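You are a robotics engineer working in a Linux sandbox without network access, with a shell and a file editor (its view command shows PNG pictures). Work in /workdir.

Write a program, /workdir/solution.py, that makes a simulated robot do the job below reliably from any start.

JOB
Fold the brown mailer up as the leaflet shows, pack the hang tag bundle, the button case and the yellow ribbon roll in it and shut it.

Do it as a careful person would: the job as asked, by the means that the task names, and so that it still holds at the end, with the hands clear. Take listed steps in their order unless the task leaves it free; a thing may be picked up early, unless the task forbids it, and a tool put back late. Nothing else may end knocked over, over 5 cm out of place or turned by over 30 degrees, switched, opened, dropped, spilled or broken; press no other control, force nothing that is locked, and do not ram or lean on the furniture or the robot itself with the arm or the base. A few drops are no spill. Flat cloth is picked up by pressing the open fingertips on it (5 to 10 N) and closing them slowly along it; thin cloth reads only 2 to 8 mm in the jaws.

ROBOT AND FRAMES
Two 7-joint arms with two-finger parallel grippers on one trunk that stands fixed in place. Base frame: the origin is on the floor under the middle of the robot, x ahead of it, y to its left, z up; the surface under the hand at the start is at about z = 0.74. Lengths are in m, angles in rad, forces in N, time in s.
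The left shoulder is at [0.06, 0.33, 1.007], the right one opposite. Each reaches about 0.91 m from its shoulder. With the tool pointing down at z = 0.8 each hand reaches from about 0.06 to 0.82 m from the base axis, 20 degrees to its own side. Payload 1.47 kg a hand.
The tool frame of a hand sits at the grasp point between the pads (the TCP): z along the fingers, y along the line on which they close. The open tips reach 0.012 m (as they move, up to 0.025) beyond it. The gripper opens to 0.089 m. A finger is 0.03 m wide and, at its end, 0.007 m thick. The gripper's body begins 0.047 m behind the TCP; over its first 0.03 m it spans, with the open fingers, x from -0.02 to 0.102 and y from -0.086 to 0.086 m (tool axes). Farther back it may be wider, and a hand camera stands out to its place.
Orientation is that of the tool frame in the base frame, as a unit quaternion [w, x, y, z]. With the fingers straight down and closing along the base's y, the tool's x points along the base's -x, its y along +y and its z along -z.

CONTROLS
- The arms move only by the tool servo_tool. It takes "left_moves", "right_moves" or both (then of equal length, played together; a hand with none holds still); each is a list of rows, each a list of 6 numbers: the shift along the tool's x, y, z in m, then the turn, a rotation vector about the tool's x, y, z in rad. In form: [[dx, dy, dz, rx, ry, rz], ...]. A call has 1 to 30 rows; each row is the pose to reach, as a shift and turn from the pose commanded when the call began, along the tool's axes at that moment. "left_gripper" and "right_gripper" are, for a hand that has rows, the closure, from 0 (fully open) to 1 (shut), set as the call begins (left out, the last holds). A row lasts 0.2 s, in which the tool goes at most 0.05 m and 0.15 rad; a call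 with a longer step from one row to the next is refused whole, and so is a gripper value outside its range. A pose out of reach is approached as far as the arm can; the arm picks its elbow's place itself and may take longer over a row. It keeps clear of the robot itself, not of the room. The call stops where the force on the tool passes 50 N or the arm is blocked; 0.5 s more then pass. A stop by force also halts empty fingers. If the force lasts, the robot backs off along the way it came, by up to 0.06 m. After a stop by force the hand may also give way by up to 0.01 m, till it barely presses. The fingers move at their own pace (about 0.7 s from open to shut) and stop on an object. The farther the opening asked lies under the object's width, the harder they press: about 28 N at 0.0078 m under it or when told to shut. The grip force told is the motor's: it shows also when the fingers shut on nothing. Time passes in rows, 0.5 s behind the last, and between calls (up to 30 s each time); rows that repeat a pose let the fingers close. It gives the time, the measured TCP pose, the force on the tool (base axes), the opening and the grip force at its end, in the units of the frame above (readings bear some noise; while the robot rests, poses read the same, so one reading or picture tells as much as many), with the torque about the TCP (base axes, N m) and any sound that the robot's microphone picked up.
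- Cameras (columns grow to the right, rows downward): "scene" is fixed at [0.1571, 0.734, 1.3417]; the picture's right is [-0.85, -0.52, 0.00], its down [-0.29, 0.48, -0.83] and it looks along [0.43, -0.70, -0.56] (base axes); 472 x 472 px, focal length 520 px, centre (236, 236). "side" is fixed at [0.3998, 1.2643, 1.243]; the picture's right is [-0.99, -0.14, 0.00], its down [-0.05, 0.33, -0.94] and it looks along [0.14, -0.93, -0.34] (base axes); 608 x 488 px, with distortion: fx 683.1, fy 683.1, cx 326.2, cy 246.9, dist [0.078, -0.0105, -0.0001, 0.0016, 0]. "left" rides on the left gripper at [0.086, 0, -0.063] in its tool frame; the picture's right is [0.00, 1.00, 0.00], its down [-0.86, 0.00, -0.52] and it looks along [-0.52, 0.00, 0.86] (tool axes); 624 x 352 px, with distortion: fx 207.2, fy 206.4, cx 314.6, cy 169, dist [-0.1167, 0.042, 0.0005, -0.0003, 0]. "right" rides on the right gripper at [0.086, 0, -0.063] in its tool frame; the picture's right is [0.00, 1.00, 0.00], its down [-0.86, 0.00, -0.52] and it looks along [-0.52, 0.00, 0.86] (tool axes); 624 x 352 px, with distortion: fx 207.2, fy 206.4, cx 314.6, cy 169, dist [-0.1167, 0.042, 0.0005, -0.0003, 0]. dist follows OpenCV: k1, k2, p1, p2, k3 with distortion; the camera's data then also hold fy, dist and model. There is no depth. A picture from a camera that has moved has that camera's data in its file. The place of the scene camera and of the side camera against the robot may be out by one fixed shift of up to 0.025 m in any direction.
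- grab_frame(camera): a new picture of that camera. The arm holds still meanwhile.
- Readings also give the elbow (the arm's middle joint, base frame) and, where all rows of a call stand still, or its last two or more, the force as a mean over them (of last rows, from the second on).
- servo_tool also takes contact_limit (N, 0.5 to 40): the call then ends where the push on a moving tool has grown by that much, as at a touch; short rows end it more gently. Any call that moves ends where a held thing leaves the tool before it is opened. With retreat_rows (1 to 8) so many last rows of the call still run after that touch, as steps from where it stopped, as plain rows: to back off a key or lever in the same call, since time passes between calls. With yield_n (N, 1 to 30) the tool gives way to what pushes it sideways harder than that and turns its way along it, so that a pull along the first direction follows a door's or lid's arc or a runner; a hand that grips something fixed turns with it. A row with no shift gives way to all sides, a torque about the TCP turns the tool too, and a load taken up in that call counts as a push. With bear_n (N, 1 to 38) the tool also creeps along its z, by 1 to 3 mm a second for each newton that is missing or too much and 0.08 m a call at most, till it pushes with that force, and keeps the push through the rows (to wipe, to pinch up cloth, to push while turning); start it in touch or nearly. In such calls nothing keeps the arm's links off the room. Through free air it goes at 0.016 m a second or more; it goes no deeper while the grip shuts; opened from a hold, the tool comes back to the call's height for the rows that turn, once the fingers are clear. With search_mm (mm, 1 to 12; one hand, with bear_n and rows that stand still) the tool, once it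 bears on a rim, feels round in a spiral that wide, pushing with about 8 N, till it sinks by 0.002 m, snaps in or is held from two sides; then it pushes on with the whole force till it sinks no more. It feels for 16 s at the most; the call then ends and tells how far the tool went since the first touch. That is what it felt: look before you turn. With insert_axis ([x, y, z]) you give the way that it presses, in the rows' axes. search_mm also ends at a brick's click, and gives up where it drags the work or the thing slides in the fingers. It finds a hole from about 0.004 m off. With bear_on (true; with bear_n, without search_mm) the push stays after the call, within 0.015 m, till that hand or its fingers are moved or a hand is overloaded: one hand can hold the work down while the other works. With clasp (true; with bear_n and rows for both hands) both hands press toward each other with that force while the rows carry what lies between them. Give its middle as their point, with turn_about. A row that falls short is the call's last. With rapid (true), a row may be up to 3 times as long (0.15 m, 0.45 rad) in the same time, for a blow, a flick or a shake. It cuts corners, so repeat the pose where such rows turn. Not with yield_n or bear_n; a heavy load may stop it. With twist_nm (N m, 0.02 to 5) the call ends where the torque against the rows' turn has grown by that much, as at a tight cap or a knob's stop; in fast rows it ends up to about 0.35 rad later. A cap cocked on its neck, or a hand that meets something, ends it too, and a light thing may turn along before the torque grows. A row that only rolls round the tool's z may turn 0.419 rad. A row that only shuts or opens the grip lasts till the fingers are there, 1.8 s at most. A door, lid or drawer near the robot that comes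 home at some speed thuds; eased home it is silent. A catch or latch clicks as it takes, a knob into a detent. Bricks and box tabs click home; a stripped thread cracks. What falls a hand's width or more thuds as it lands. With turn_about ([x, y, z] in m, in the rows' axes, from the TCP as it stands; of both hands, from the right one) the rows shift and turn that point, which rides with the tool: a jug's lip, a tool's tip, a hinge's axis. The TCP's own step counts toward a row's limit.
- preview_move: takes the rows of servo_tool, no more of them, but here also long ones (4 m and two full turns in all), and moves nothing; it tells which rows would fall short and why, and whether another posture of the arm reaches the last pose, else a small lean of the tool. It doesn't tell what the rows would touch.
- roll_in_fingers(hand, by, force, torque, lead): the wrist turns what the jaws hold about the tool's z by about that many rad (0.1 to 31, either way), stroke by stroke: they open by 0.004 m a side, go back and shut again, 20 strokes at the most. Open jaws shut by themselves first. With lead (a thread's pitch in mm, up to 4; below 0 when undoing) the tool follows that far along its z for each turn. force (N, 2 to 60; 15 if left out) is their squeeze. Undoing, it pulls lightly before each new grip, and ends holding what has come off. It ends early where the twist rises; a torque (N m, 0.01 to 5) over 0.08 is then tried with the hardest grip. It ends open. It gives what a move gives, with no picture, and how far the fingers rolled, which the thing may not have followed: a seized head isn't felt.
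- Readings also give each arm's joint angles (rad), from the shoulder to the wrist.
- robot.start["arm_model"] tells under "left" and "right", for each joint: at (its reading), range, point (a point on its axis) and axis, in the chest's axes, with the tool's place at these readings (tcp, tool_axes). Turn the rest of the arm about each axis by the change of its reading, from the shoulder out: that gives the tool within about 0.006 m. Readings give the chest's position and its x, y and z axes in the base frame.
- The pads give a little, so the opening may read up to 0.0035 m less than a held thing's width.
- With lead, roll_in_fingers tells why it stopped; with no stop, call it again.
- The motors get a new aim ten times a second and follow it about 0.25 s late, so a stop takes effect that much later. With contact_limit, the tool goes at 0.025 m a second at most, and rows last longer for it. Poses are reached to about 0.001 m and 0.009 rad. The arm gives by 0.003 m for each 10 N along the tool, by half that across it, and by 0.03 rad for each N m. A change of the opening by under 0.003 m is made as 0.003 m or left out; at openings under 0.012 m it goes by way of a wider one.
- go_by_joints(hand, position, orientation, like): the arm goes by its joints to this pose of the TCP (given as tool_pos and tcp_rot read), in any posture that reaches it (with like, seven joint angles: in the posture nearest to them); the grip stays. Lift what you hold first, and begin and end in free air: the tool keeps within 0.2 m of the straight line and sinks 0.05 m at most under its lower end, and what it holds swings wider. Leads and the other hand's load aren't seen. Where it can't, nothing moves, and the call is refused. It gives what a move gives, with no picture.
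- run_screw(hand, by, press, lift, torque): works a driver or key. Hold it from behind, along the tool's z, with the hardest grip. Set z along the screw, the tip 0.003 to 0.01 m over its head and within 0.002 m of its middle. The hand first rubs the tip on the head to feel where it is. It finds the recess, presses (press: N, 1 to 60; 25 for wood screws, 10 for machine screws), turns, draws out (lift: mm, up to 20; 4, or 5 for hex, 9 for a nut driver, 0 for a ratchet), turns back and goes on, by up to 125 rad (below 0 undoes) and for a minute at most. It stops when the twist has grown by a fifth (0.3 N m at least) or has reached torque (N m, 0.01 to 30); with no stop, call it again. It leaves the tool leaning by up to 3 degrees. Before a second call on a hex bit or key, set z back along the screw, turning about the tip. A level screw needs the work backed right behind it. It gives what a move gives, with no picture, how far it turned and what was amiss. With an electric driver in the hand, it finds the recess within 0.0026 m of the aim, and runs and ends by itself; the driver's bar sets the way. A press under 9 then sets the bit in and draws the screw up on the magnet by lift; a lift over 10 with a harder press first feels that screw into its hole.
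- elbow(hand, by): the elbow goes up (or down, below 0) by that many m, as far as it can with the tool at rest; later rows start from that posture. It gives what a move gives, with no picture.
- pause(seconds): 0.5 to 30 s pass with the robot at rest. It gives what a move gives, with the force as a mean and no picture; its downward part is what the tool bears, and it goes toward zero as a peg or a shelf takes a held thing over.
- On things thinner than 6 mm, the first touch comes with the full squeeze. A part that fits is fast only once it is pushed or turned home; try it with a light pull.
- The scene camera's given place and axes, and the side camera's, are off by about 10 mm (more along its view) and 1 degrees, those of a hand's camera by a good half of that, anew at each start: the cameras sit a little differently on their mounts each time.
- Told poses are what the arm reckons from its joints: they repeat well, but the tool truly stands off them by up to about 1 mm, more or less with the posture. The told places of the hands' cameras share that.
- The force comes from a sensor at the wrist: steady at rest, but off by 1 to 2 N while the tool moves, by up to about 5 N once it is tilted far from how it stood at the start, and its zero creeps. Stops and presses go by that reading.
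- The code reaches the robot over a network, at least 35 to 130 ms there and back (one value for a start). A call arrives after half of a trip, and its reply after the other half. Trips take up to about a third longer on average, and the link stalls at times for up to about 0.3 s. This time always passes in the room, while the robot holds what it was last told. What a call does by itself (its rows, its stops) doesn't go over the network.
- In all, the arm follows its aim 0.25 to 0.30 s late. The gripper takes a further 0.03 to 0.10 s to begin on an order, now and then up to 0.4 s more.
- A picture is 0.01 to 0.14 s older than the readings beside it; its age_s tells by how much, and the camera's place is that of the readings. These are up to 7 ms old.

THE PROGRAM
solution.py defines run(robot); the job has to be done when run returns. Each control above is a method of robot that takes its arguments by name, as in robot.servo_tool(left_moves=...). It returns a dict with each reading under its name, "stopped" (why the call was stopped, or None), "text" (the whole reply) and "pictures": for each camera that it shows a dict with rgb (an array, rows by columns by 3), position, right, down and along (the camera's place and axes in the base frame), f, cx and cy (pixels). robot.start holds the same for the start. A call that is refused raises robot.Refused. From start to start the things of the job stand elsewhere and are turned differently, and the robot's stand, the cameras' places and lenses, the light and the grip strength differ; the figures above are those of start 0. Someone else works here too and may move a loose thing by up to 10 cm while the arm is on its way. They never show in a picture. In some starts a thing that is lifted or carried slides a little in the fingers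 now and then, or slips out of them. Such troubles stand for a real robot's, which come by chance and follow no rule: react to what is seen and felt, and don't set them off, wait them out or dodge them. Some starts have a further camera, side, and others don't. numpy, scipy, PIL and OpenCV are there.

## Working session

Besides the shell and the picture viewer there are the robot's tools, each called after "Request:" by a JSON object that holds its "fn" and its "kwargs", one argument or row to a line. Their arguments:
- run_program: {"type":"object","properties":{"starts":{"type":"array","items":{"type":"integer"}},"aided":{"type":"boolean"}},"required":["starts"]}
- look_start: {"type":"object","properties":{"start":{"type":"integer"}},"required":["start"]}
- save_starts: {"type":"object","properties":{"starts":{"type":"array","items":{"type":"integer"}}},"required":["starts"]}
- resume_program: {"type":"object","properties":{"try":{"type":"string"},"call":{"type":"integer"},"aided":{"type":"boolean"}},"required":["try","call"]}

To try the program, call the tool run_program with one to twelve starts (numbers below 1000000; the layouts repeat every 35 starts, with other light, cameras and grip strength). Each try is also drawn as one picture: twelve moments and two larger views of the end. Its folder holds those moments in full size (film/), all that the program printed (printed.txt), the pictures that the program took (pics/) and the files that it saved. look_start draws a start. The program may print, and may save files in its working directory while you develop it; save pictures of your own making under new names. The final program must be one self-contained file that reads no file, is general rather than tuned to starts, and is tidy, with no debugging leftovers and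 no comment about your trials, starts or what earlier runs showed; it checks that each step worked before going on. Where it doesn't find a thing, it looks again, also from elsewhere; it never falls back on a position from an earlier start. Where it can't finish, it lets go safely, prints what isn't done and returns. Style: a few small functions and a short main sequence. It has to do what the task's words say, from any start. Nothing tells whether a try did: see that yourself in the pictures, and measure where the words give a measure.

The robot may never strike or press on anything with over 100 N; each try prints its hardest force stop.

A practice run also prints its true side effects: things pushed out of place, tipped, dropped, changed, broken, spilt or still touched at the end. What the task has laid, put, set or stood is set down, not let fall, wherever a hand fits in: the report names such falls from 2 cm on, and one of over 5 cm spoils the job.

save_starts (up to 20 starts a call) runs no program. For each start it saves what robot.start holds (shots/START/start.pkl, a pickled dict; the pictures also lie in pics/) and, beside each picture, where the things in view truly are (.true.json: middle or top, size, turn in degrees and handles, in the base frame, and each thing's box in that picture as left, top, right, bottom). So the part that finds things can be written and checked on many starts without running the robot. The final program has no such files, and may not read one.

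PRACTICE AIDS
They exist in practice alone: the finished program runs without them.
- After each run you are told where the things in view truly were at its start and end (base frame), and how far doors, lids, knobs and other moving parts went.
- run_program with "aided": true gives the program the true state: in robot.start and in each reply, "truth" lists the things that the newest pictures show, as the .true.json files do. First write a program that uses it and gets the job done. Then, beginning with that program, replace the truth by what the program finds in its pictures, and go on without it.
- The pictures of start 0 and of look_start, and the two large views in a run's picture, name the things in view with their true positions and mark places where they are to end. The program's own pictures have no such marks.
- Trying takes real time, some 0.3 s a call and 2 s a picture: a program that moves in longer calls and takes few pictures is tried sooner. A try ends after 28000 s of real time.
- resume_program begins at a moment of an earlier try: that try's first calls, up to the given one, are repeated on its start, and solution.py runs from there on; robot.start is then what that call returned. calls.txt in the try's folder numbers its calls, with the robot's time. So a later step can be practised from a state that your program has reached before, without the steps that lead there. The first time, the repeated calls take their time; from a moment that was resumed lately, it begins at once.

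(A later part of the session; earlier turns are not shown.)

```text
Tally of whole tries without aid. This solution.py: 0 on 0 start numbers, 0 of them crashed or cut off; 0 on a new layout, 0 on a layout that was run or shown before. Its other versions: 2 on 2 start numbers, 0 of them crashed or cut off. Layouts never run or shown: 0 of 35.
```

```bash
cd /workdir; cat parts/3_vision.py parts/4_things.py
```

```text
# -------------------------------------------------------------------- vision

# name: (width across the jaws, area of its colour in mm2, bounds of log R/G, bounds of log G/B)
THINGS = {
    'button case': (52, 3900, (0.42, 3), (-0.4, 0.35)),
    'hang tag bundle': (47, 1100, (-2, 0), (-2, -0.2)),
    'yellow ribbon roll': (54, 2200, (-0.1, 0.45), (0.8, 5)),
}
THING_HEIGHT = 16
FINGER = np.array([(x, y, z) for x in (-22, 22) for y, z in ((38, 17), (58, 17), (20, -47), (100, -47))])
PALM = np.array([(x, y, -44) for x in (-20, 42) for y in (-100, 100)])


class View:
    """An undistorted picture from a hand's camera."""

    def __init__(self, picture, hand, mount):
        self.lens = np.array([[picture['f'], 0, picture['cx']], [0, picture['fy'], picture['cy']], [0, 0, 1]])
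        rgb = cv2.undistort(np.ascontiguousarray(picture['rgb']), self.lens, np.array(picture['dist'], float))
        red, green, blue = np.log(cv2.GaussianBlur(np.float32(rgb), (0, 0), 0.7) + 3).transpose(2, 0, 1)
        self.redness, self.yellowness, self.brownness = red - green, green - blue, red - blue
        self.place = 1000 * np.array(picture['position']) - TABLE
        self.axes = np.array([picture['right'], picture['down'], picture['along']]).T
        self.mount = mount
        left, right, palm = (self.covered(part @ hand[1].T + hand[0]) for part in (FINGER, FINGER * (1, -1, 1), PALM))
        dark = rgb.max(axis=2) < 0.42 * np.percentile(rgb.max(axis=2), 75)
        self.clear = cv2.dilate(np.uint8(palm | (left | right) & dark), np.ones((7, 7))) == 0

    def covered(self, corners):
        mask = np.zeros(self.brownness.shape, np.uint8)
        return cv2.fillConvexPoly(mask, cv2.convexHull(np.int32(self.project(corners))), 1) > 0

    def camera(self):
        """The camera's place and axes, corrected for how it sits on its mount."""
        return self.place + self.axes @ self.mount[:3], self.axes @ rot(self.mount[3:])

    def project(self, points):
        place, turn = self.camera()
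        rays = (points - place) @ turn @ self.lens.T
        return rays[..., :2] / np.maximum(rays[..., 2:], 10)

    def ground(self, height=0):
        """For each pixel, the (x, y) at which its ray comes down to a height."""
        place, turn = self.camera()
        rows, columns = np.indices(self.clear.shape)
        rays = np.dstack([columns, rows, np.ones_like(rows)]) @ np.linalg.inv(self.lens).T @ turn.T
        return place[:2] + rays[..., :2] * (height - place[2]) / np.minimum(rays[..., 2:], -1e-3)

    def find_card(self, edge):
        """Mark the card, in the part of the picture that has the table behind it."""
        self.spots = self.ground()
        x, y = self.spots.transpose(2, 0, 1)
        self.known = self.clear & (x > edge + 10) & (x < edge + 430) & (abs(y - 40) < 500)
        coloured = np.uint8((self.redness > 0.42) | (self.yellowness > 0.7))
        self.known &= cv2.dilate(coloured, np.ones((7, 7))) == 0
        if self.known.sum() < 5000:
            raise Trouble('the table is not in view')
        level = np.percentile(self.brownness[self.known], 97) - 0.17
        fine = np.uint8(cv2.resize(self.brownness, None, fx=3, fy=3, interpolation=cv2.INTER_CUBIC) > level)
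        fine = without_slits(fine)
        outside, inside = (cv2.distanceTransform(m, cv2.DIST_L2, 5) for m in (1 - fine, fine))
        self.distance = cv2.GaussianBlur(outside - inside, (0, 0), 1.5) / 3
        self.card = self.known & (fine[1::3, 1::3] > 0)

    def silhouette(self, pixels, zoom=1):
        mask = np.zeros(np.multiply(self.clear.shape, zoom), np.uint8)
        for face in np.split(np.int32(16 * (zoom * (pixels + 0.5) - 0.5)), FACE_ENDS):
            cv2.fillPoly(mask, [face], 1, shift=4)
        return mask

    def expected(self, points):
        return self.known & (self.silhouette(self.project(points)) > 0)

    def contour(self, points):
        """Which points lie on the outline of the silhouette, where it can be seen."""
        pixels = self.project(points)
        inner = cv2.erode(without_slits(self.silhouette(pixels, 3)), np.ones((5, 5)))
        known = cv2.erode(np.uint8(self.known), np.ones((5, 5)))
        return (sample(inner, 3 * pixels + 1, 0) == 0) & (sample(known, pixels, 0) > 0)

    def find_thing(self, name, edge, height=THING_HEIGHT):
        """(place, bearing of the long side) of a thing, or None."""
        _, area, reds, yellows = THINGS[name]
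        mask = self.clear & (reds[0] < self.redness) & (self.redness < reds[1])
        mask &= (yellows[0] < self.yellowness) & (self.yellowness < yellows[1])
        grid = level_grid(np.arange(edge, edge + 480, 1.5), np.arange(-620, 660, 1.5), height - 3)
        plan = sample(np.pad(np.uint8(mask[1:-1, 1:-1]), 1), self.project(grid)) > 0.5
        count, labels = cv2.connectedComponents(cv2.dilate(np.uint8(plan), np.ones((7, 7))))
        spots, labels = np.float32(grid[plan][:, :2]), labels[plan]
        hulls = [cv2.convexHull(spots[labels == i]) for i in range(1, count)]
        hulls = [hull for hull in hulls if 0.5 < cv2.contourArea(hull) / area < 2.2]
        if not hulls:
            return None
        middle, (a, b), angle = min(map(cv2.minAreaRect, hulls), key=lambda r: np.linalg.norm(r[0] - self.place[:2]))
        # Of the tag bundle it is the band that shows, which runs across it.
        return np.array([*middle, 0]), angle + 90 * ((a < b) != (name == 'hang tag bundle'))


def sample(image, pixels, order=1):
    return map_coordinates(image, [pixels[..., 1], pixels[..., 0]], float, order, 'nearest')


def level_grid(xs, ys, height):
    return np.stack(np.meshgrid(xs, ys, [height]), axis=-1)[:, :, 0]


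def without_slits(mask):
    return cv2.morphologyEx(mask, cv2.MORPH_CLOSE, cv2.getStructuringElement(cv2.MORPH_ELLIPSE, (11, 11)))


def find_edge(views):
    """The x of the table's front edge, where the pale top meets the brown floor."""
    xs = np.arange(190, 540.0)
    grid = level_grid(xs, np.arange(-400, 450.0, 10), 0)
    steps = []
    for view in views:
        near, far = view.project(grid - 5 * X), view.project(grid + 5 * X)
        seen = (near >= 0).all(axis=-1) & (sample(np.uint8(view.clear), far, 0) > 0)
        steps.append(seen * np.clip(sample(view.brownness, near) - sample(view.brownness, far), -0.3, 0.3))
    profile = np.mean(steps, axis=(0, 1))
    if profile.max() < 0.03:
        raise Trouble('the edge of the table is not in view')
    peak = (abs(xs - xs[profile.argmax()]) < 10) * np.maximum(profile - profile.max() / 2, 0)
    return xs @ peak / peak.sum()


def overlap(box, views):
    """How well the mailer's silhouette covers the card in the pictures, from 0 to 1."""
    points = box.points()
    pairs = [(view.expected(points), view.card) for view in views]
    return sum((a & b).sum() for a, b in pairs) / max(1, sum((a | b).sum() for a, b in pairs))


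def centred(box, views):
    """Shift the mailer till its silhouette has the same middle as the card."""
    seen = np.vstack([view.spots[view.card] for view in views])
    for _ in range(3):
        points = box.points()
        drawn = np.vstack([view.spots[view.expected(points)] for view in views])
        if len(seen) and len(drawn):
            box = box.moved(seen.mean(axis=0) - drawn.mean(axis=0))
    return box


def refine(box, views, loose=(), mounts=()):
    """Fit the mailer's place and folds, and any camera mounts, to the card's outline."""
    names = [n for n, angle in box.folds.items() if n in loose or abs(angle) > 1]
    spread = np.r_[50, 50, 20, [15 if n in loose else 2 for n in names],
                   [5, 5, 5, 0.7, 0.7, 0.7] * len(mounts), [0.3] * len(views)]

    def model(values):
        for mount, value in zip(mounts, values[3 + len(names):-len(views)].reshape(-1, 6)):
            mount[:] = value
        return box.moved(values[:2], values[2], {n: box.folds[n] + v for n, v in zip(names, values[3:])})

    def misses(values, contours, scale):
        points = model(values).points()
        miss = np.concatenate([sample(view.distance, 3 * view.project(points[on]) + 1) - blur
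                               for view, on, blur in zip(views, contours, values[-len(views):])])
        return np.r_[miss / np.hypot(1, miss / scale), values / spread]

    values = np.zeros(len(spread))
    for scale in (8, 4, 2, 1, 1):
        contours = [view.contour(model(values).points()) for view in views]
        values = least_squares(misses, values, x_scale=spread, max_nfev=8, args=(contours, scale)).x
    return model(values)


def locate(box, views, loose=(), turns=range(-45, 46, 15)):
    """Find the mailer anew, however it was shifted and its loose creases turned out."""
    best = refine(box, views, loose)
    if overlap(best, views) > 0.93:
        return best
    guess = max([best] + [centred(box.moved(turn=t), views) for t in turns], key=lambda b: overlap(b, views))
    for name in 2 * list(loose):
        options = [guess] + [guess.moved(folds={name: angle}) for angle in range(0, 121, 15)]
        guess = max(options, key=lambda b: overlap(b, views) + 0.003 * (b is options[0]))
    return max(best, refine(guess, views, loose), key=lambda b: overlap(b, views))


class Job:
    """The arms and all that is known of the table."""

    def __init__(self, robot):
        self.arms = Arms(robot)
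        self.mounts = {s: np.zeros(6) for s in HAND}
        self.box = self.edge = None
        self.things = {}
        self.packed = []

    def view(self, side):
        picture = self.arms.call('grab_frame', camera=HAND[side])['pictures'][HAND[side]]
        return View(picture, self.arms.pose(side), self.mounts[side])

    def card_views(self):
        views = [self.view(s) for s in HAND]
        for view in views:
            view.find_card(self.edge)
        return views

    def survey(self):
        """Find the table's edge, the flat blank and the things, and calibrate the cameras on the blank."""
        for s in HAND:
            self.arms.swing(s, (np.array([370, -170 * s, 340]), axes(-Z, -X)), SURVEY_POSTURE)
        views = [self.view(s) for s in HAND]
        self.edge = find_edge(views)
        for view in views:
            view.find_card(self.edge)
        box = locate(Mailer(self.edge + 200, 0, 0), views, turns=range(0, 360, 15))
        self.arms.withdraw(box.place)
        views += self.card_views()
        box = refine(box, views, mounts=list(self.mounts.values()))
        if overlap(box, views) < 0.92:
            raise Trouble('the flat blank was not found')
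        self.box, self.edge = box, find_edge(views)
        for name in THINGS:
            finds = [(view.find_thing(name, self.edge), view.place) for view in views]
            finds = [(np.linalg.norm(found[0] - place), found) for found, place in finds if found]
            self.things[name] = min(finds, key=lambda f: f[0])[1] if finds else None

    def look(self, folds=None):
        """Withdraw and measure the mailer; folds tells which creases were worked and how far."""
        for shift in (0, 70 * X, -70 * X):
            try:
                self.arms.withdraw(self.box.place + shift)
                views = self.card_views()
            except Trouble:
                self.arms.let_go()
                continue
            box = locate(self.box.moved(folds=folds), views, list(folds or {}))
            if overlap(box, views) > 0.8:
                self.box = box
                return views
        raise Trouble('the mailer does not look as it should')


# ------------------------------------------------------- handling the things

MIDDLE = 25
PIVOT = 55 * Y


def is_flat(box):
    return box.folds['front wall'] < 20


def thing_pose(place, azimuth, tilt, width, height):
    """The jaws round a thing, with their lowest corner at a height."""
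    rotation = axes(lean(tilt, azimuth), heading(azimuth))
    return place + (height + 15 * abs(cs(tilt)[1])) * Z - rotation @ tip(width), rotation


def best_grip(job, name):
    """(side, azimuth, tilt) for picking a thing up: upright and square where the arm reaches."""
    width, (place, yaw) = THINGS[name][0], whereabouts(job, name)
    hands = HAND if is_flat(job.box) else [1 if place[1] < job.box.place[1] else -1]
    skews = dict.fromkeys(range(0, 180, 20), 0) if name == 'yellow ribbon roll' else {
        skew: 2 * abs(skew) for skew in (0, 14, -14, 28, -28)}
    options = []
    for s, (skew, cost), flip, tilt in product(hands, skews.items(), (0, 180), (10, -10, -20, -30, -45)):
        outward = bearing(place - shoulder(s))
        azimuth = wrap(yaw + skew + flip, outward + 25 * s)
        reach = np.linalg.norm(stretch(s, thing_pose(place, azimuth, tilt, width, 0)))
        if abs(azimuth - outward - 25 * s) < 115 and reach < 685:
            cost += 10 - tilt + np.linalg.norm(place - shoulder(s)) / 15 + abs(azimuth - 100 * s) / 30
            options.append((cost, s, azimuth, tilt))
    if not options:
        raise Trouble(f'the {name} is out of reach')
    return min(options)[1:]


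def search(job, name):
    """Look for a thing from one place after another."""
    for x, y, s in product((0, 110, -90), (140, 460), HAND):
        job.arms.withdraw(job.box.place)
        place = np.array([np.clip(job.edge + 170, 450, 520) + x, -s * y, 330])
        job.arms.move({s: (place, axes(-Z, -s * Y))})
        found = job.view(s).find_thing(name, job.edge)
        if found:
            return found
    raise Trouble(f'the {name} is nowhere to be seen')


def whereabouts(job, name):
    job.things[name] = job.things.get(name) or search(job, name)
    return job.things[name]


def spot_again(job, side, name, place, yaw, distance):
    """Look at a thing under the hand, which should still be near this place."""
    found = job.things[name] = job.view(side).find_thing(name, job.edge)
    turned = 0 if not found or name == 'yellow ribbon roll' else wrap(found[1] - yaw, 0, 180)
    if not found or np.linalg.norm(found[0] - place) > distance or abs(turned) > 15:
        raise Trouble(f'the {name} is not where it was')
    return found[0], turned


def pick_up(job, name):
    """Look at a thing from close by, take it and lift it a little; gives the grip."""
    arms, width = job.arms, THINGS[name][0]
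    place, yaw = whereabouts(job, name)
    s, azimuth, tilt = best_grip(job, name)
    arms.enter({s: thing_pose(place, azimuth, tilt, width, 100)}, grip={s: OPEN})
    place, turned = spot_again(job, s, name, place, yaw, 25)
    low = thing_pose(place, azimuth + turned, tilt, width, 2.5)
    arms.move({s: [raised(low, 50), raised(low, 28)]})
    spot_again(job, s, name, place, yaw + turned, 12)
    job.things[name] = None
    if arms.move({s: low}, step=4, touch=6):
        raise Trouble(f'something is in the way of the {name}')
    arms.grip({s: width - 7})
    arms.move({s: raised(low, 30)}, step=15)
    check_held(arms, s, name)
    return s, azimuth + turned, tilt


def check_held(arms, side, name):
    if not -5 < arms.width(side) - THINGS[name][0] < 6:
        raise Trouble(f'the {name} is not in the fingers')


def set_down(arms, side, name, floor):
    """Lower the held thing till it touches, at most to the pose floor, and let it go."""
    check_held(arms, side, name)
    if not arms.move({side: floor}, step=2, touch=3.5):
        raise Trouble(f'nothing took the weight of the {name}')
    arms.grip({side: THINGS[name][0] + 14})


def turning_spot(edge):
    return np.array([np.clip(500, edge + 80, edge + 170), MIDDLE, 0])


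def room_left(job, place):
    """How far a place is from where the mailer and the hands at work will be."""
    sweep = np.linspace(job.box.place + job.box.turn @ PIVOT, turning_spot(job.edge), 9)
    from_blank = np.linalg.norm(sweep - place, axis=1).min() - 305
    return min(abs(place[1] - MIDDLE) - 400, from_blank if is_flat(job.box) else 99)


def park(job, name):
    """Put a thing down at the side, out of the way and within easy reach."""
    arms, width = job.arms, THINGS[name][0]
    s, azimuth, tilt = pick_up(job, name)
    others = [found[0] for found in job.things.values() if found]
    spots = [np.array([x, MIDDLE - y * s, 0])
             for x, y in product(np.arange(job.edge + 60, min(job.edge + 350, 690), 10), (415, 440, 465))]

    def merit(spot):
        clearance = min([130] + [np.linalg.norm(spot - other) for other in others])
        return clearance + 10 * min(0, room_left(job, spot)) - (abs(spot[0] - 500) + abs(spot[1])) / 20

    spot = max(spots, key=merit)
    azimuth = wrap(azimuth, bearing(spot - shoulder(s)))
    over = thing_pose(spot, np.clip(azimuth, -125, 125), tilt, width, 32)
    arms.move({s: [over, raised(over, -20)]}, step=20)
    set_down(arms, s, name, raised(over, -37))
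    arms.move({s: raised(over, 70)})
    job.things[name] = job.view(s).find_thing(name, job.edge)


def clear_table(job):
    """Move the things out of the way of the folding."""
    for _ in range(4 * len(THINGS)):
        in_way = [name for name in THINGS if room_left(job, whereabouts(job, name)[0]) < -12]
        if not in_way:
            return
        try:
            park(job, max(in_way, key=lambda name: abs(job.things[name][0][1] - MIDDLE)))
        except Trouble:
            job.arms.let_go()
        job.arms.withdraw(job.box.place)
    raise Trouble('the things could not be moved aside')


def bring_to_hand(job, name):
    """Move a thing that lies far out or close to the mailer, which is slid away from it first."""
    beside = whereabouts(job, name)[0][1] - MIDDLE
    centre(job, MIDDLE + np.copysign(max(0, 260 - abs(beside)), -beside))
    if abs(beside) < 260 or best_grip(job, name)[2] < 0:
        park(job, name)
        job.arms.withdraw(job.box.place)
        centre(job)


def lay_in(job, name):
    """Carry a thing into the mailer from the side and set it on what is there."""
    arms, box, width = job.arms, job.box, THINGS[name][0]
    s, _, tilt = pick_up(job, name)

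    def over(x, y, height, turn=0):
        return thing_pose(box.place + box.turn @ (x, y, 0), box.yaw - 90 - turn, tilt, width, height)

    arms.move({s: over(260 * s, -25, 33, 25 * s)}, step=25)
    check_held(arms, s, name)
    arms.move({s: [over(215 * s, -18, 84, 12 * s), over(130 * s, -10, 84), over(0, -4, 82)]}, step=28)
    check_held(arms, s, name)
    arms.move({s: over(0, 2, 23 + THING_HEIGHT * len(job.packed))}, step=18)
    set_down(arms, s, name, over(0, 2, -3))
    arms.move({s: [over(0, -8, 80), over(60 * s, -40, 120), over(220 * s, -60, 140, 50 * s)]})


def is_packed(job, name, views):
    height = 3 + THING_HEIGHT * (len(job.packed) + 1)
    finds = [view.find_thing(name, job.edge, height) for view in views]
    return any((abs(job.box.turn.T @ (found[0] - job.box.place))[:2] < (70, 48)).all() for found in finds if found)


def pack(job):
    for name in THINGS:
        for _ in range(2 * TRIES):
            try:
                bring_to_hand(job, name)
                lay_in(job, name)
            except Trouble:
                job.arms.let_go()
            if is_packed(job, name, job.look()):
                job.packed.append(name)
                break
        else:
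            raise Trouble(f'the {name} did not get into the mailer')
```

```bash
cd /workdir; cat parts/5_fold.py parts/6_main.py
```

```text
# ------------------------------------------------------------ moving the mailer

def at_edge(edge):
    """The blank with its front wall out over the table's edge, turned to suit the right arm."""
    return Mailer(edge + 72, 50, -65)


def way_to_edge(box, edge):
    """Poses of the blank: to where it has room to turn, round, and out to the edge."""
    goal = at_edge(edge)
    yaw = wrap(goal.yaw, box.yaw)
    stops = np.array([[*(box.place + box.turn @ PIVOT), box.yaw], [*turning_spot(edge), box.yaw],
                      [*turning_spot(edge), yaw], [*(goal.place + goal.turn @ PIVOT), yaw]])
    way = [stops[0]]
    for a, b in zip(stops, stops[1:]):
        way += list(np.linspace(a, b, int(np.linalg.norm((b - a) * (1, 1, 1, 5)) / 25) + 2)[1:])
    return [Mailer(*(stop[:3] - rot(stop[3] * Z) @ PIVOT)[:2], stop[3]) for stop in way]


def in_corner(box, corner, camera=Y, height=-1.8, gap=0.5):
    """Shut fingers on the table, in the corner between an ear and a side wall."""
    return box.pose(np.r_[corner * (np.array([151, 77]) + gap), height], -Z, camera)


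def over_edge(path, edge):
    """Ease the fingers up where their path comes back onto the table."""
    return [raised(b, 2.3 * (abs(b[0][0] - edge) < 40 and b[0][0] > a[0][0])) for a, b in zip(path, path[1:])]


def stroke(way, corner):
    """As much of the way as the arms can go with the right hand in this corner."""
    for n, box in enumerate(way):
        poses = {s: in_corner(box, s * corner) for s in HAND}
        reach = [np.linalg.norm(stretch(s, poses[s])) for s in HAND]
        apart = poses[-1][0][1] - poses[1][0][1]
        if abs(box.yaw - way[0].yaw) > 92 or apart < 45 or min(reach) < 240 or max(reach) > 700:
            return way[:n]
    return way


def drag_to_edge(job):
    """Slide the flat blank between two fingertips, in as many strokes as it takes."""
    arms = job.arms
    for _ in range(8):
        if job.box.is_near(at_edge(job.edge), 9, 4):
            return
        way = way_to_edge(job.box, job.edge)
        corner = max(np.array([(1, 1), (1, -1), (-1, 1), (-1, -1)]), key=lambda c: len(stroke(way, c)))
        way = stroke(way, corner)
        if len(way) < 2:
            raise Trouble('the blank is out of reach')
        cameras = {s: Y * np.sign(way[len(way) // 2].turn[:, 1] @ heading(25 * s)) for s in HAND}

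        def cage(box, **place):
            return {s: in_corner(box, s * corner, cameras[s], **place) for s in HAND}

        arms.enter(cage(way[0], height=24, gap=8), grip={-1: 0, 1: 0})
        if not arms.move(cage(way[0], height=4, gap=8), step=4, touch=5):
            arms.move({s: [cage(way[0], gap=8)[s], cage(way[0])[s]] for s in HAND}, step=3)
            arms.move({s: over_edge([cage(box)[s] for box in way], job.edge) for s in HAND}, step=13)
            arms.move(cage(way[-1], height=2, gap=4))
            job.box = way[-1]
        job.look()
    raise Trouble('the blank did not get to the edge of the table')


def centre(job, y=MIDDLE):
    """Slide the mailer by its front wall to where both arms work best, unless it is there."""
    arms, goal = job.arms, Mailer(max(490, job.edge + 85), y, -90, job.box.folds)
    if job.box.is_near(goal, 22, 7):
        return
    s = 1 if job.box.place[1] + y < 200 else -1

    def on_wall(box, height, out=0):
        return box.pose((0, -59 - out, height), -Z, s * X)

    out = 45 * cs(job.box.folds['front wall'])[0]
    arms.enter({s: on_wall(job.box, 80, out)}, grip={s: 34})
    arms.move({s: [on_wall(job.box, 42, out), on_wall(job.box, 38)]}, step=10)
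    pinch_card(arms, s)
    arms.move({s: on_wall(goal, 39)}, step=15, turn=4.5)
    arms.grip({s: 30})
    job.box = goal
    job.look()


def pinch_card(arms, *sides):
    arms.grip(dict.fromkeys(sides, 0))
    check_card(arms, *sides)


def check_card(arms, *sides):
    if not all(1 < arms.width(s) < 9 for s in sides):
        raise Trouble('the card is not in the fingers')


def check_free(arms, side):
    if np.linalg.norm(arms.reading[HAND[side] + '_wrist_force'][:2]) > 9:
        raise Trouble('the card is caught on something')


# -------------------------------------------------------- front and back walls

def press_down(arms, side, pose):
    """Come down the last bit onto the card and bear on it."""
    arms.move({side: raised(pose, 16)}, step=20)
    arms.move({side: pose}, step=4)


def on_base(box):
    return box.pose((-30, 18, -2.5), lean(24, 90), -X)


def on_side_wall(box, side):
    """Open fingers pressing a flat side wall to the table."""
    return box.pose((190 * side, 0, -7.5), lean(15, 90 - 90 * side), side * X, tip(70, 15))


def under_front(box, angle, tilt=45, push=2):
    """Shut fingers, from the robot's side, under the front wall at an angle."""
    along, face = rot(-angle * X) @ -Y, rot(-angle * X) @ Z
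    fingers, flat = lean(tilt, -90), rot(tilt * X) @ Y
    crease = np.array([-30, push - 59, 1.5])
    if angle < 90 - tilt:
        point = crease + 63 * along - 1.5 * face + 14 * fingers - 6.3 * flat
    else:
        point = crease + 49 * along - (1.5 + 5 * abs(flat @ face)) * face
    return box.pose(point, fingers, -X)


def under_lid(box, angle, x=-48):
    """Shut left fingers behind the lid, which is in line with the back wall at an angle."""
    along, face = rot(angle * X) @ Y, rot(angle * X) @ Z
    tilt, azimuth = (np.interp(angle, (26, 80, 120, 150), v) for v in ((55, 50, 35, 25), (190, 175, 135, 120)))
    tool = axes(lean(tilt, azimuth), heading(azimuth - 90))
    depth = np.clip((x + 77) / max(tool[0, 2], 0.1), 0, 35)
    corners = np.array([(i, j * (5 + k / 12), -k) for i, j, k in product((-15, 15), (-1, 1), (0, depth))]) @ tool.T
    point = (x, 59, 1.5) + 198 * along - (1.5 + (corners @ face).max()) * face
    return box.pose(point, tool[:, 2], tool[:, 0])


def crease_front(job):
    """Lift the front wall from below, where it stands out over the table's edge."""
    drag_to_edge(job)
    arms, box = job.arms, job.box
    arms.enter({-1: raised(on_base(box), 40), 1: under_front(box, 60, 25, -70)}, grip={-1: 0, 1: 0})
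    press_down(arms, -1, on_base(box))
    arms.move({1: [under_front(box, 20, 25, -14), under_front(box, 0, 25, -12)]}, step=20)
    arms.move({1: [under_front(box, angle, 25, 1) for angle in (0, 5, 10, 15)]}, step=4)
    arms.move({1: [under_front(box, angle, np.interp(angle, (15, 40), (25, 45))) for angle in range(20, 101, 5)]},
              step=6, wait=10)
    arms.move({1: [under_front(box, angle, push=0) for angle in (90, 80, 70, 60)] + [under_front(box, 60, push=-25)]},
              step=12)


def crease_back(job):
    """Press the sprung front wall down so that the lid tips up, get under the lid and lift it."""
    arms, box = job.arms, job.box

    def on_front(angle):
        c, s = cs(angle)
        return box.pose((30, -59 - 34 * c + 6.5 * s, 2 + 34 * s), -Z, X)

    front, above = box.folds['front wall'], box.pose((30, -70, 90), -Z, X)
    holding = box.pose((20, -5, -2), lean(18, -45), X)
    arms.enter({1: above, -1: under_lid(box, 30, -190)}, grip={-1: 0, 1: 0})
    arms.move({1: on_front(front + 10), -1: under_lid(box, 26, -165)}, step=20)
    arms.move({1: [on_front(angle) for angle in np.linspace(front, 0, 5)]}, step=6)
    arms.move({-1: under_lid(box, 26)}, step=20)
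    arms.move({1: [on_front(20), on_front(40), above]}, step=8)
    arms.move({1: raised(holding, 60)}, step=20)
    press_down(arms, 1, holding)
    arms.move({-1: [under_lid(box, angle) for angle in range(32, 97, 8)]}, step=18, wait=10)
    arms.move({-1: [under_lid(box, angle) for angle in range(88, 23, -8)] + [under_lid(box, 24, -170)]}, step=25)


def raise_front(job):
    """Overbend the front wall so that it springs back to upright."""
    arms, box = job.arms, job.box
    arms.enter({-1: raised(on_base(box), 100), 1: under_front(box, 60, push=-50)}, grip={-1: 0, 1: 0})
    press_down(arms, -1, on_base(box))
    arms.move({1: under_front(box, 25, push=-10)}, step=10)
    arms.move({1: [under_front(box, angle) for angle in np.linspace(30, 141, 13)]}, step=6, wait=40)
    arms.move({1: [under_front(box, angle, push=0) for angle in range(130, 69, -10)]}, step=12)
    arms.move({1: under_front(box, 70, push=-25)})


def raise_back(job):
    """Overbend the back wall, by the lid, so that it springs back to upright."""
    arms, box = job.arms, job.box
    arms.enter({-1: under_lid(box, 26, -170), 1: raised(on_side_wall(box, 1), 100)}, grip={-1: 0, 1: 70})
    press_down(arms, 1, on_side_wall(box, 1))
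    arms.move({-1: under_lid(box, 26)}, step=20)
    arms.move({-1: [under_lid(box, angle) for angle in range(32, 153, 8)]}, step=18, wait=40)
    arms.move({-1: [under_lid(box, angle) for angle in range(144, 63, -8)] + [under_lid(box, 64, -170)]}, step=25)


# ---------------------------------------------------------- ears and side walls

def behind_ear(box, side, end, angle, gap=0):
    """Shut fingers on the outside of the back (end 1) or front (end -1) ear at an angle."""
    c, s = cs(angle)
    along, face = np.array([side * c, -end * s, 0]), np.array([side * s, end * c, 0])
    azimuth = np.interp(angle, (0, 45, 90, 150), (15, 0, -20, -50) if end > 0 else (-30, -25, -20, -15))
    fingers = lean(np.interp(angle, (0, 90, 150), (45, 42, 36)), azimuth) * (side, 1, 1)
    camera = heading(azimuth + 90) * (side, 1, 1)
    corners = np.array(list(product((-15, 15), (-5, 5), [0]))) @ axes(fingers, camera).T
    touching = np.average(corners, axis=0, weights=np.exp(-(corners @ face) / 2))
    point = (90 * side, 60 * end, 0) + (38 - touching @ along) * along + (1.5 + gap - (corners @ face).min()) * face
    return box.pose(point + (6 - corners[:, 2].min()) * Z, fingers, camera)


def fold_ears(job, side):
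    """Overbend the two ears of one side so that they stay turned in."""
    centre(job)
    arms, box = job.arms, job.box
    arms.enter({-side: raised(on_side_wall(box, -side), 100), side: drawn_back(behind_ear(box, side, 1, -15, 12), 120)},
               grip={-side: 70, side: 0})
    press_down(arms, -side, on_side_wall(box, -side))
    for end, most in ((1, 150), (-1, 144)):
        start = behind_ear(box, side, end, -15, 12)
        arms.move({side: [drawn_back(start, 75), start]}, step=25)
        arms.move({side: [behind_ear(box, side, end, angle) for angle in np.linspace(-5, most, 14)]}, step=9, wait=30)
        arms.move({side: [behind_ear(box, side, end, angle) for angle in np.linspace(most, 75, 6)]}, step=12)
        arms.move({side: drawn_back(arms.aim[side], 90)})


def on_front_wall(box, side, lift=0, roll=0):
    """The jaws round the front wall, with the mailer lifted and rolled by them."""
    turn = rot(side * roll * Y)
    return box.pose(turn @ (52 * side, -59, 34) + lift * Z, turn @ lean(25, 90 - 90 * side), side * X)


def at_side(box, side, x, z, tilt, width, y=-28, slant=35):
    """The outer fingertip at (x, z) beside a side wall; the hand slants forward, clear of the lid."""
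    c, s = cs(tilt)
    point = side * (x - c * width / 2), y, z + s * width / 2
    return box.pose(point, rot(side * tilt * Y) @ lean(slant, -90), Y, tip(width, -15))


def raise_side(arms, box, side):
    """Lift the mailer to get a finger under a side wall, stand that up and turn its top in."""
    def under(angle, radius=112):
        c, s = cs(angle)
        return at_side(box, side, 96.7 + radius * c, radius * s - 3.5, 55, 0)

    holding = on_front_wall(box, -side)
    # The shoulder is turned round first, or the hand would dip on its way to the side.
    arms.swing(side, arms.aim[side], SHOULDER_POSTURE)
    arms.enter({-side: drawn_back(holding, 70), side: at_side(box, side, 260, 70, 55, 0)},
               {-side: 40, side: 0}, {side: SIDE_POSTURE})
    arms.move({-side: holding, side: at_side(box, side, 250, 22, 55, 0)}, step=15)
    pinch_card(arms, -side)
    arms.move({-side: on_front_wall(box, -side, 35, 8)}, step=8)
    check_card(arms, -side)
    arms.move({side: at_side(box, side, 203, 22, 55, 0)}, step=10)
    arms.move({-side: holding, side: under(23)}, step=8)
    arms.move({side: [under(angle) for angle in range(30, 91, 10)] + [under(88, 100)]}, step=12)
    check_free(arms, side)
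    arms.move({side: at_side(box, side, 131, 54, 55, 48)}, grip={side: 48}, step=20, wait=2)
    arms.move({side: [at_side(box, side, x, z, tilt, 48) for x, z, tilt in ((100, 52, 55), (98.5, 51, 40), (97.5, 50, 27))]},
              step=6, turn=4)
    check_free(arms, side)


def tuck_in_side(arms, box, side, depth):
    """Close the jaws down on a side wall so that its tabs sink into their slots."""
    arms.move({side: [at_side(box, side, 96.5, 47, 0, 48), at_side(box, side, 96, 25, 0, 48, -22, 28)]}, step=5, turn=4)
    check_free(arms, side)
    for width, z in ((38, 19), (30, 14), (24, 12), (17, 12), (12, 18)):
        arms.move({side: at_side(box, side, 95.5, z, 0, width, -22, 28)}, grip={side: width}, step=10, wait=2)
    arms.grip({side: 6})
    arms.move({side: raised(arms.aim[side], -depth)}, step=3, wait=2)
    arms.grip({side: 24})


def press_side_home(arms, box, side):
    def on_top(height):
        return box.pose((88 * side, -4, height), lean(25, -90), Y, tip(0, -15))

    arms.move({side: arms.shifted(side, box.turn @ (0, -30, 80))})
    arms.move({side: [on_top(82), on_top(70)]}, grip={side: 0}, step=8)
    check_free(arms, side)
    arms.move({side: on_top(55)}, step=3, wait=3)
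    arms.move({side: [on_top(85), raised(box.pose((100 * side, -50, 85), lean(25, -90), Y), 20)]})


def roll_side(job, side):
    """Stand a side wall up, roll its inner wall over the ears and lock it till it clicks."""
    centre(job)
    arms, box, clicks = job.arms, job.box, job.arms.clicks
    first = box.folds[HAND[-side] + ' outer wall'] < 45
    raise_side(arms, box, side)
    if first:
        # Nothing holds the back wall upright yet, so the free hand does while its ear is trapped.
        arms.grip({-side: 30})
        arms.move({-side: drawn_back(arms.aim[-side], 70)})
        arms.move({-side: [under_lid(box, 110, -200), under_lid(box, 68, -200), under_lid(box, 68)]}, grip={-side: 0})
        arms.move({-side: [under_lid(box, angle) for angle in (80, 90, 98)]}, step=10)
    for depth in (12, 13, 14, 15):
        tuck_in_side(arms, box, side, depth)
        if first and depth == 12:
            arms.move({-side: [under_lid(box, 75), under_lid(box, 75, -200)]})
        press_side_home(arms, box, side)
        if arms.clicks >= clicks + 2:
            break
        arms.move({side: at_side(box, side, 100, 85, 0, 48, -45)}, grip={side: 48}, wait=3)
    else:
        raise Trouble(f'the {HAND[side]} wall did not click home')
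    if not first:
        arms.grip({-side: 30})
        arms.move({-side: drawn_back(arms.aim[-side], 70)})


# ---------------------------------------------------------------------- the lid

def on_lid(tilt, point):
    """A point of the lid, which has come forward from upright by tilt; z runs from its crease to the tuck flap's."""
    return (0, 59, 64.5) + rot(tilt * X) @ point


def on_tuck(box, angle, tilt=0):
    """The right jaws round the tuck flap, from the side."""
    flap = rot((tilt + angle) * X)
    return box.pose(on_lid(tilt, (52, 0, 114.4)) + flap @ (32 * Z), flap @ lean(70, 0), flap @ -Z)


def on_wing(box, side, angle, tilt=3):
    """The jaws round a wing of the lid."""
    lid, along = rot(tilt * X), heading(-angle) * (side, 1, 1)
    return box.pose(on_lid(tilt, (82 * side, 0, 66) + 20 * along), lid @ (-along - Z) / np.sqrt(2), lid @ Z)


def lid_press(box, tilt, along=114.4):
    return box.pose(on_lid(tilt, (15, 0, along)) + 3 * Z, lean(12, 0), Y)


def astride(box, tilt, angle, slant):
    """Open jaws over the ridge between lid and tuck flap, which set the angles of both."""
    point = on_lid(tilt, (5, 0, 114.4)) + rot((tilt + angle) * X) @ (0, 1.5, 33)
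    return box.pose(point, lean(slant, -90), -X, tip(43, 0, -21.5))


def backstop(box, gap):
    """Open left fingers behind the back wall."""
    return box.pose((0, 60.5 + gap, 30), rot(-12 * X) @ lean(30, 180), Y, tip(70, -15))


def bend_lid_back(job):
    """Take the forward set out of the lid, whose wing would be in the way of the second side wall."""
    centre(job)
    arms, box = job.arms, job.box

    def before_lid(tilt):
        return box.pose(on_lid(tilt, (-35, -1.5, 95)), lean(45, -90), Y, tip(0, 15))

    holding = on_front_wall(box, 1)
    arms.enter({1: drawn_back(holding, 70), -1: before_lid(40)}, grip={1: 40, -1: 0})
    arms.move({1: holding}, step=15)
    pinch_card(arms, 1)
    arms.move({-1: [before_lid(tilt) for tilt in (15, 0, -12, -24)]}, step=10, wait=25)
    arms.move({-1: [before_lid(tilt) for tilt in (-5, 15, 40)]}, step=15)
    arms.grip({1: 30})
    arms.move({1: drawn_back(holding, 70)})


def fold_tuck(job):
    centre(job)
    arms, box = job.arms, job.box
    tilt, angle = box.folds['lid'] + box.folds['back wall'] - 90, box.folds['tuck flap']
    start, holding = on_tuck(box, angle, tilt), on_front_wall(box, -1)
    arms.enter({1: drawn_back(start, 90), -1: drawn_back(holding, 80)}, grip={1: 50, -1: 26})
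    arms.move({1: start, -1: holding}, step=20)
    pinch_card(arms, -1, 1)
    arms.move({1: [on_tuck(box, a) for a in np.linspace(angle, 115, 8)]}, step=10, wait=30)
    arms.move({1: [on_tuck(box, a) for a in (100, 86, 72)]}, step=10)
    arms.grip({1: 24, -1: 24})
    arms.move({1: drawn_back(arms.aim[1], 110), -1: drawn_back(holding, 90)})
    arms.move({-1: arms.shifted(-1, box.turn @ (-60, 0, 30))})


def release_wing(arms, box, side):
    arms.grip({side: 16})
    arms.move({side: drawn_back(on_wing(box, side, 90, 30), 60)}, step=15)
    arms.move({side: [arms.shifted(side, box.turn @ (55 * side, 0, 0)),
                      box.pose((200 * side, -20, 220), lean(35, -90), Y)]})
    arms.withdraw(box.place, [side])


def fold_wings(job):
    """Fold both wings in, lead them inside the walls and leave the lid half lowered."""
    centre(job)
    arms, box = job.arms, job.box
    tilt = box.folds['lid'] + box.folds['back wall'] - 90
    start = {s: on_wing(box, s, box.folds[HAND[s] + ' lid wing'], tilt) for s in HAND}
    arms.enter({s: drawn_back(start[s], 150) for s in HAND}, {-1: 50, 1: 50}, dict.fromkeys(HAND, WING_POSTURE))
    arms.move(start, step=20)
    pinch_card(arms, -1, 1)
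    arms.move({s: [on_wing(box, s, a) for a in np.linspace(box.folds[HAND[s] + ' lid wing'], 93, 8)] for s in HAND},
              step=10)
    arms.move({s: [on_wing(box, s, 93, t) for t in (10, 20, 30)] for s in HAND}, step=8)
    release_wing(arms, box, 1)
    arms.enter({1: raised(lid_press(box, 30), 30)}, grip={1: 0})
    arms.move({1: raised(lid_press(box, 30), -1)}, step=8)
    release_wing(arms, box, -1)
    arms.move({1: [lid_press(box, t) for t in (37, 44, 52)]}, step=8, wait=25)
    arms.move({1: [lid_press(box, t) for t in (44, 36, 28)]}, step=10)


def shut(job):
    """Bend the tuck flap in behind the front wall and press the lid home."""
    arms, box = job.arms, job.box
    tilt, angle = box.folds['lid'] + box.folds['back wall'] - 90, box.folds['tuck flap']
    arms.enter({-1: raised(backstop(box, 30), 60)}, grip={-1: 70})
    arms.move({-1: [backstop(box, 15), backstop(box, 0.5)]}, step=10)
    arms.enter({1: raised(astride(box, tilt, angle, 0), 25)}, grip={1: 43})
    course = [(tilt, angle + 5, 0), (tilt + 2, 86, 0), (tilt + 3, 98, 0), (tilt + 4, 110, 0),
              (50, 112, 10), (58, 112, 18), (64, 111, 24), (69, 106, 28)]
    arms.move({1: [astride(box, *point) for point in course]}, step=4)
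    arms.move({1: raised(arms.aim[1], 60)}, grip={1: 60}, step=8)
    arms.move({1: raised(lid_press(box, 65, 100), 25)}, grip={1: 0})
    arms.move({1: [lid_press(box, t, 100) for t in (70, 80, 86, 92.5)]}, step=6, wait=25)
    arms.move({1: raised(arms.aim[1], 40), -1: backstop(box, 20)}, step=12)


# --------------------------------------------------------------- main sequence

def prepare(job):
    if job.box is None:
        job.survey()
    clear_table(job)


def ears(side):
    return {f'{HAND[side]} front ear': 90, f'{HAND[side]} back ear': 90}


def walls(side):
    parts = [f'{HAND[side]} {part}' for part in ('outer wall', 'wall top', 'inner wall')]
    return dict.fromkeys(parts + ['front wall', 'back wall'], 90)


# what is done, how, and the angles at which the creases should then rest
STEPS = [
    ('make room', prepare, {}),
    ('crease the front wall', crease_front, {'front wall': 50}),
    ('crease the back wall', crease_back, {'back wall': 42, 'front wall': 38}),
    ('stand the front wall up', raise_front, {'front wall': 80}),
    ('stand the back wall up', raise_back, {'back wall': 80, 'lid': 9}),
    ('fold the right ears in', partial(fold_ears, side=1), ears(1)),
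    ('fold the left ears in', partial(fold_ears, side=-1), ears(-1)),
    ('roll the right wall in', partial(roll_side, side=1), walls(1)),
    ('bend the lid back', bend_lid_back, {'lid': -2}),
    ('roll the left wall in', partial(roll_side, side=-1), walls(-1)),
    ('pack the things', pack, {}),
    ('fold the tuck flap', fold_tuck, {'tuck flap': 65, 'lid': 5}),
    ('fold the wings in', fold_wings, {'lid': 35, 'left lid wing': 85, 'right lid wing': 85}),
    ('shut the lid', shut, {'lid': 90, 'tuck flap': 90}),
]


def carry_out(job, action, folds):
    """Do one step and look whether it worked; try again if it did not."""
    for _ in range(TRIES):
        try:
            action(job)
            trouble = None
        except Trouble as error:
            trouble = error
            job.arms.let_go()
        if job.box:
            job.look(folds)
            short = [name for name, angle in folds.items() if job.box.folds[name] < angle - 15]
            if not short and not trouble:
                return
            trouble = trouble or Trouble(f'not folded far enough: {", ".join(short)}')
    raise trouble


def run(robot):
    job = Job(robot)
    for n, (_, action, folds) in enumerate(STEPS):
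        try:
            carry_out(job, action, folds)
        except Trouble as trouble:
            print(f'Gave up: {trouble}. Not done: {"; ".join(step[0] for step in STEPS[n:])}.')
            with suppress(Trouble):
                job.arms.let_go()
                job.arms.withdraw(job.box.place if job.box else 450 * X)
            return
    print('The mailer is folded, packed and shut.')
```

```bash
cd /workdir; cat parts/dev.py tools/mk.py; ls tools
```

```text
# ======================= development harness =======================
import sys as _sys, pickle as _pickle, time as _time
np.set_printoptions(suppress=True,precision=1,linewidth=220)
_SH={'front wall':'F','back wall':'B','left front ear':'eLF','right front ear':'eRF','left back ear':'eLB','right back ear':'eRB','left outer wall':'Lo','left wall top':'Lt','left inner wall':'Li','right outer wall':'Ro','right wall top':'Rt','right inner wall':'Ri','lid':'lid','tuck flap':'tuck','left lid wing':'wL','right lid wing':'wR'}
_D=dict(T={},fresh={},n=0,job=None,log=[],looks=[],pics=[],states=[],seen={})
def _note(r):
    t=r.get('truth',[]); t=t['things'] if isinstance(t,dict) else t
    _D['fresh']={x['name']:x for x in t}; _D['T'].update(_D['fresh']); _D['seen'].update(_D['fresh'])
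def _true(T):
    m=T.get('brown mailer')
    if not m: return None
    yaw=m['yaw']; P=[T.get(f'brown mailer {k} outer wall') for k in('left','right')]
    if all(P): yaw=bearing(np.array(P[1]['pivot'])-P[0]['pivot'])
    return Mailer(m['centre'][0]*1e3,m['centre'][1]*1e3,yaw),{n[13:]:t['now'] for n,t in T.items() if 'now' in t and n.startswith('brown')}
def _L(*a): _D['log'].append(' '.join(map(str,a)))
def _P(*a): _L(*a); print(*a)
_call=Arms.call
def _dcall(self,control,**k):
    r=_call(self,control,**k); _D['n']+=1; _note(r)
    if control=='grab_frame': _D['pics'].append((k['camera'],r['pictures'][k['camera']],self.pose(1 if k['camera']=='right' else -1)))
    if r.get('stopped') or 'out of reach' in r['text']: _L('   !',control,r.get('stopped'),*[l[:300] for l in r['text'].split('\n') if 'out of reach' in l])
    if control=='go_by_joints': _L('   swing',k['hand'],np.round(r[k['hand']+'_joint angles'],1),r['clock'])
    if r.get('heard'): _L('   heard',r['heard'])
    return r
Arms.call=_dcall
_move=Arms.move
def _dmove(self,*a,**k):
    f=_sys._getframe(1)
    while f.f_code.co_name in('grip','enter'): f=f.f_back
    try: return _move(self,*a,**k)
    finally:
        b=_D['job'].box or Mailer(0,0,0); T=_D['fresh']; t=_true(T); s=''
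        for h in HAND:
            p,R=self.pose(h); q=b.turn.T@(p+R@tip(self.width(h))-b.place); J=np.abs(self.reading[HAND[h]+'_joint angles'])
            if q[2]<250: s+=f" {HAND[h][0]}{np.round(q).astype(int)}F{b.turn.T@self.reading[HAND[h]+'_wrist_force']}w{self.width(h):.0f}"
            if J[[0,2,3,4,6]].max()>2.95 or J[1]>1.95: s+=f" J{HAND[h][0]}{np.round(self.reading[HAND[h]+'_joint angles'],1)}"
        if t: s+=f" m{np.round(b.turn.T@(t[0].place-b.place))[:2].astype(int)}y{wrap(t[0].yaw-b.yaw):.0f}t{T['brown mailer']['tilt']} "+' '.join(f"{_SH[n]}{v:.0f}" for n,v in sorted(t[1].items()) if abs(v-b.folds[n])>2.5)
        if 'THINGS' in f.f_code.co_names or f.f_code.co_name in('over',): 
            n=f.f_locals.get('name'); x=T.get(n)
            if x: s+=f" @{np.round(np.array(x['centre'])*1e3-TABLE).astype(int)}y{x['yaw']:.0f}t{x['tilt']}"
        if f.f_code.co_name!='withdraw' or ' J' in s: _L(f"#{_D['n']} {f.f_code.co_name}:{f.f_lineno}{s}")
Arms.move=_dmove
_init=Job.__init__
def _dinit(self,robot):
    _init(self,robot); _D['job']=self; _note(robot.start)
    if RESUME:
        self.box=Mailer(*RESUME['box']); self.edge=RESUME['edge']; self.packed=RESUME['packed']
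        self.things={n:(np.array(f[0]),f[1]) if f else None for n,f in RESUME['things'].items()}
        for s in HAND: self.mounts[s][:]=RESUME['mounts'][s]
Job.__init__=_dinit
def _report(self,tag,prior,folds,views):
    t=_true(_D['seen']); b=self.box
    _D['looks'].append(dict(tag=tag,prior=prior and (*prior.place[:2],prior.yaw,prior.folds),folds=folds,edge=self.edge,mounts={s:m.copy() for s,m in self.mounts.items()},pics=_D['pics'][-(4 if tag=='survey' else 2):],truth=dict(_D['seen'])))
    if not b: return
    s=f"  {tag} ({b.place[0]:.0f},{b.place[1]:.0f},{b.yaw:.0f})"+(f" o{overlap(b,views):.2f}" if views else '')
    if t:
        s+=f" err{(b.place-t[0].place)[:2]}{wrap(b.yaw-t[0].yaw):.1f} "+' '.join(f"{_SH[n]}{b.folds[n]:.0f}/{v:.0f}" for n,v in t[1].items() if abs(v-b.folds[n])>4 or n in(folds or {}))
        if OVERRIDE and (tag!='survey'): self.box=Mailer(*t[0].place[:2],t[0].yaw,{**(prior.folds if prior else {}),**(folds or {}),**t[1]})
    else: s+=' '+' '.join(f"{_SH[n]}{b.folds[n]:.0f}" for n in folds or {})
    _P(s)
_look=Job.look
def _dlook(self,folds=None):
    prior=self.box; self.arms.withdraw(self.box.place); _D['seen']={}; v=None
    try: v=_look(self,folds)
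    except Trouble as e:
        _P('  LOOK FAILED',e)
        if not OVERRIDE: raise
        v=self.card_views()
    finally: _report(self,'look',prior,folds,v)
    return v
Job.look=_dlook
_survey=Job.survey
def _dsurvey(self):
    try: _survey(self)
    finally:
        _report(self,'survey',None,None,None); _P(f'  edge {self.edge}',*self.mounts.values(),*[f"{n[:3]}{f[0][:2]}{f[1]:.0f}" if f else '-' for n,f in self.things.items()])
Job.survey=_dsurvey
_tinit=Trouble.__init__
def _dt(self,*a): _tinit(self,*a); _P(f"  #{_D['n']} TROUBLE",*a)
Trouble.__init__=_dt
_carry=carry_out
def carry_out(job,action,folds):
    k=[s[1] for s in STEPS].index(action)
    if k<FIRST or k>LAST: return
    b=job.box
    _D['states'].append((k,_D['n'],b and dict(box=(float(b.place[0]),float(b.place[1]),float(b.yaw),{n:float(v) for n,v in b.folds.items()}),edge=float(job.edge),packed=list(job.packed),things={n:(f[0].tolist(),float(f[1])) if f else None for n,f in job.things.items()},mounts={s:m.tolist() for s,m in job.mounts.items()})))
    _L(f"== {k} {STEPS[k][0]} after call {_D['n']} clock {job.arms.reading['clock']} real {_time.time()-_D['t0']:.0f}")
    _carry(job,action,folds)
_run=run
def run(robot):
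    _D['t0']=_time.time(); _D['n']=BASE
    try: _run(robot)
    finally:
        _L(f"end real {_time.time()-_D['t0']:.0f}")
        open('log.txt','w').write('\n'.join(_D['log'])+'\n'); _pickle.dump(_D['states'],open('states.pkl','wb')); _pickle.dump(_D['looks'],open('looks.pkl','wb'))
_spot=spot_again
def spot_again(job,side,name,place,yaw,distance):
    try: return _spot(job,side,name,place,yaw,distance)
    finally:
        f=job.things[name]; x=_D['T'].get(name)
        _L(f"   spot {name[:6]} moved {f and (f[0]-place)[:2]} turn {f and round(wrap(f[1]-yaw,0,180))}"+(f" err {(f[0]-1e3*np.array(x['centre']))[:2]}" if f and x else ''))
#!/usr/bin/env python3
"""mk.py final | mk.py [o] [last=K] [from=RUN:K] [tries=N] [extra=FILE]"""
import sys,glob,pickle
a=dict((x.split('=')+[1])[:2] for x in sys.argv[1:])
s=''.join(open(f).read() for f in sorted(glob.glob('/workdir/parts/[0-9]_*.py')))
if 'final' not in a:
    st=None;k=n=0
    if 'from' in a:
        r,k=a['from'].split(':'); k=int(k); r,_,z=r.partition('s'); d=glob.glob(f'/workdir/runs/{int(r):03d}_start{z or "*"}')[0]
        _,n,st=[x for x in pickle.load(open(d+'/states.pkl','rb')) if x[0]==k][0]; print('resume',d.split('/')[-1],'call',n)
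    s+=f"\nOVERRIDE={'o' in a}; FIRST={k}; LAST={a.get('last',99)}; BASE={n}; RESUME={st!r}\nTRIES={a.get('tries',3)}\n"+open('/workdir/parts/dev.py').read()
    if 'extra' in a: s+=open(a['extra']).read()
open('/workdir/solution.py','w').write(s); compile(s,'solution.py','exec')
avg.py
ed.py
geo.py
kin.py
last.sh
maps.py
mk.py
mk.sh
mock.py
montage.py
plan.py
rect.py
scan.py
scan2.py
scan3.py
scan4.py
scan5.py
tf.py
tf2.py
tv.py
```

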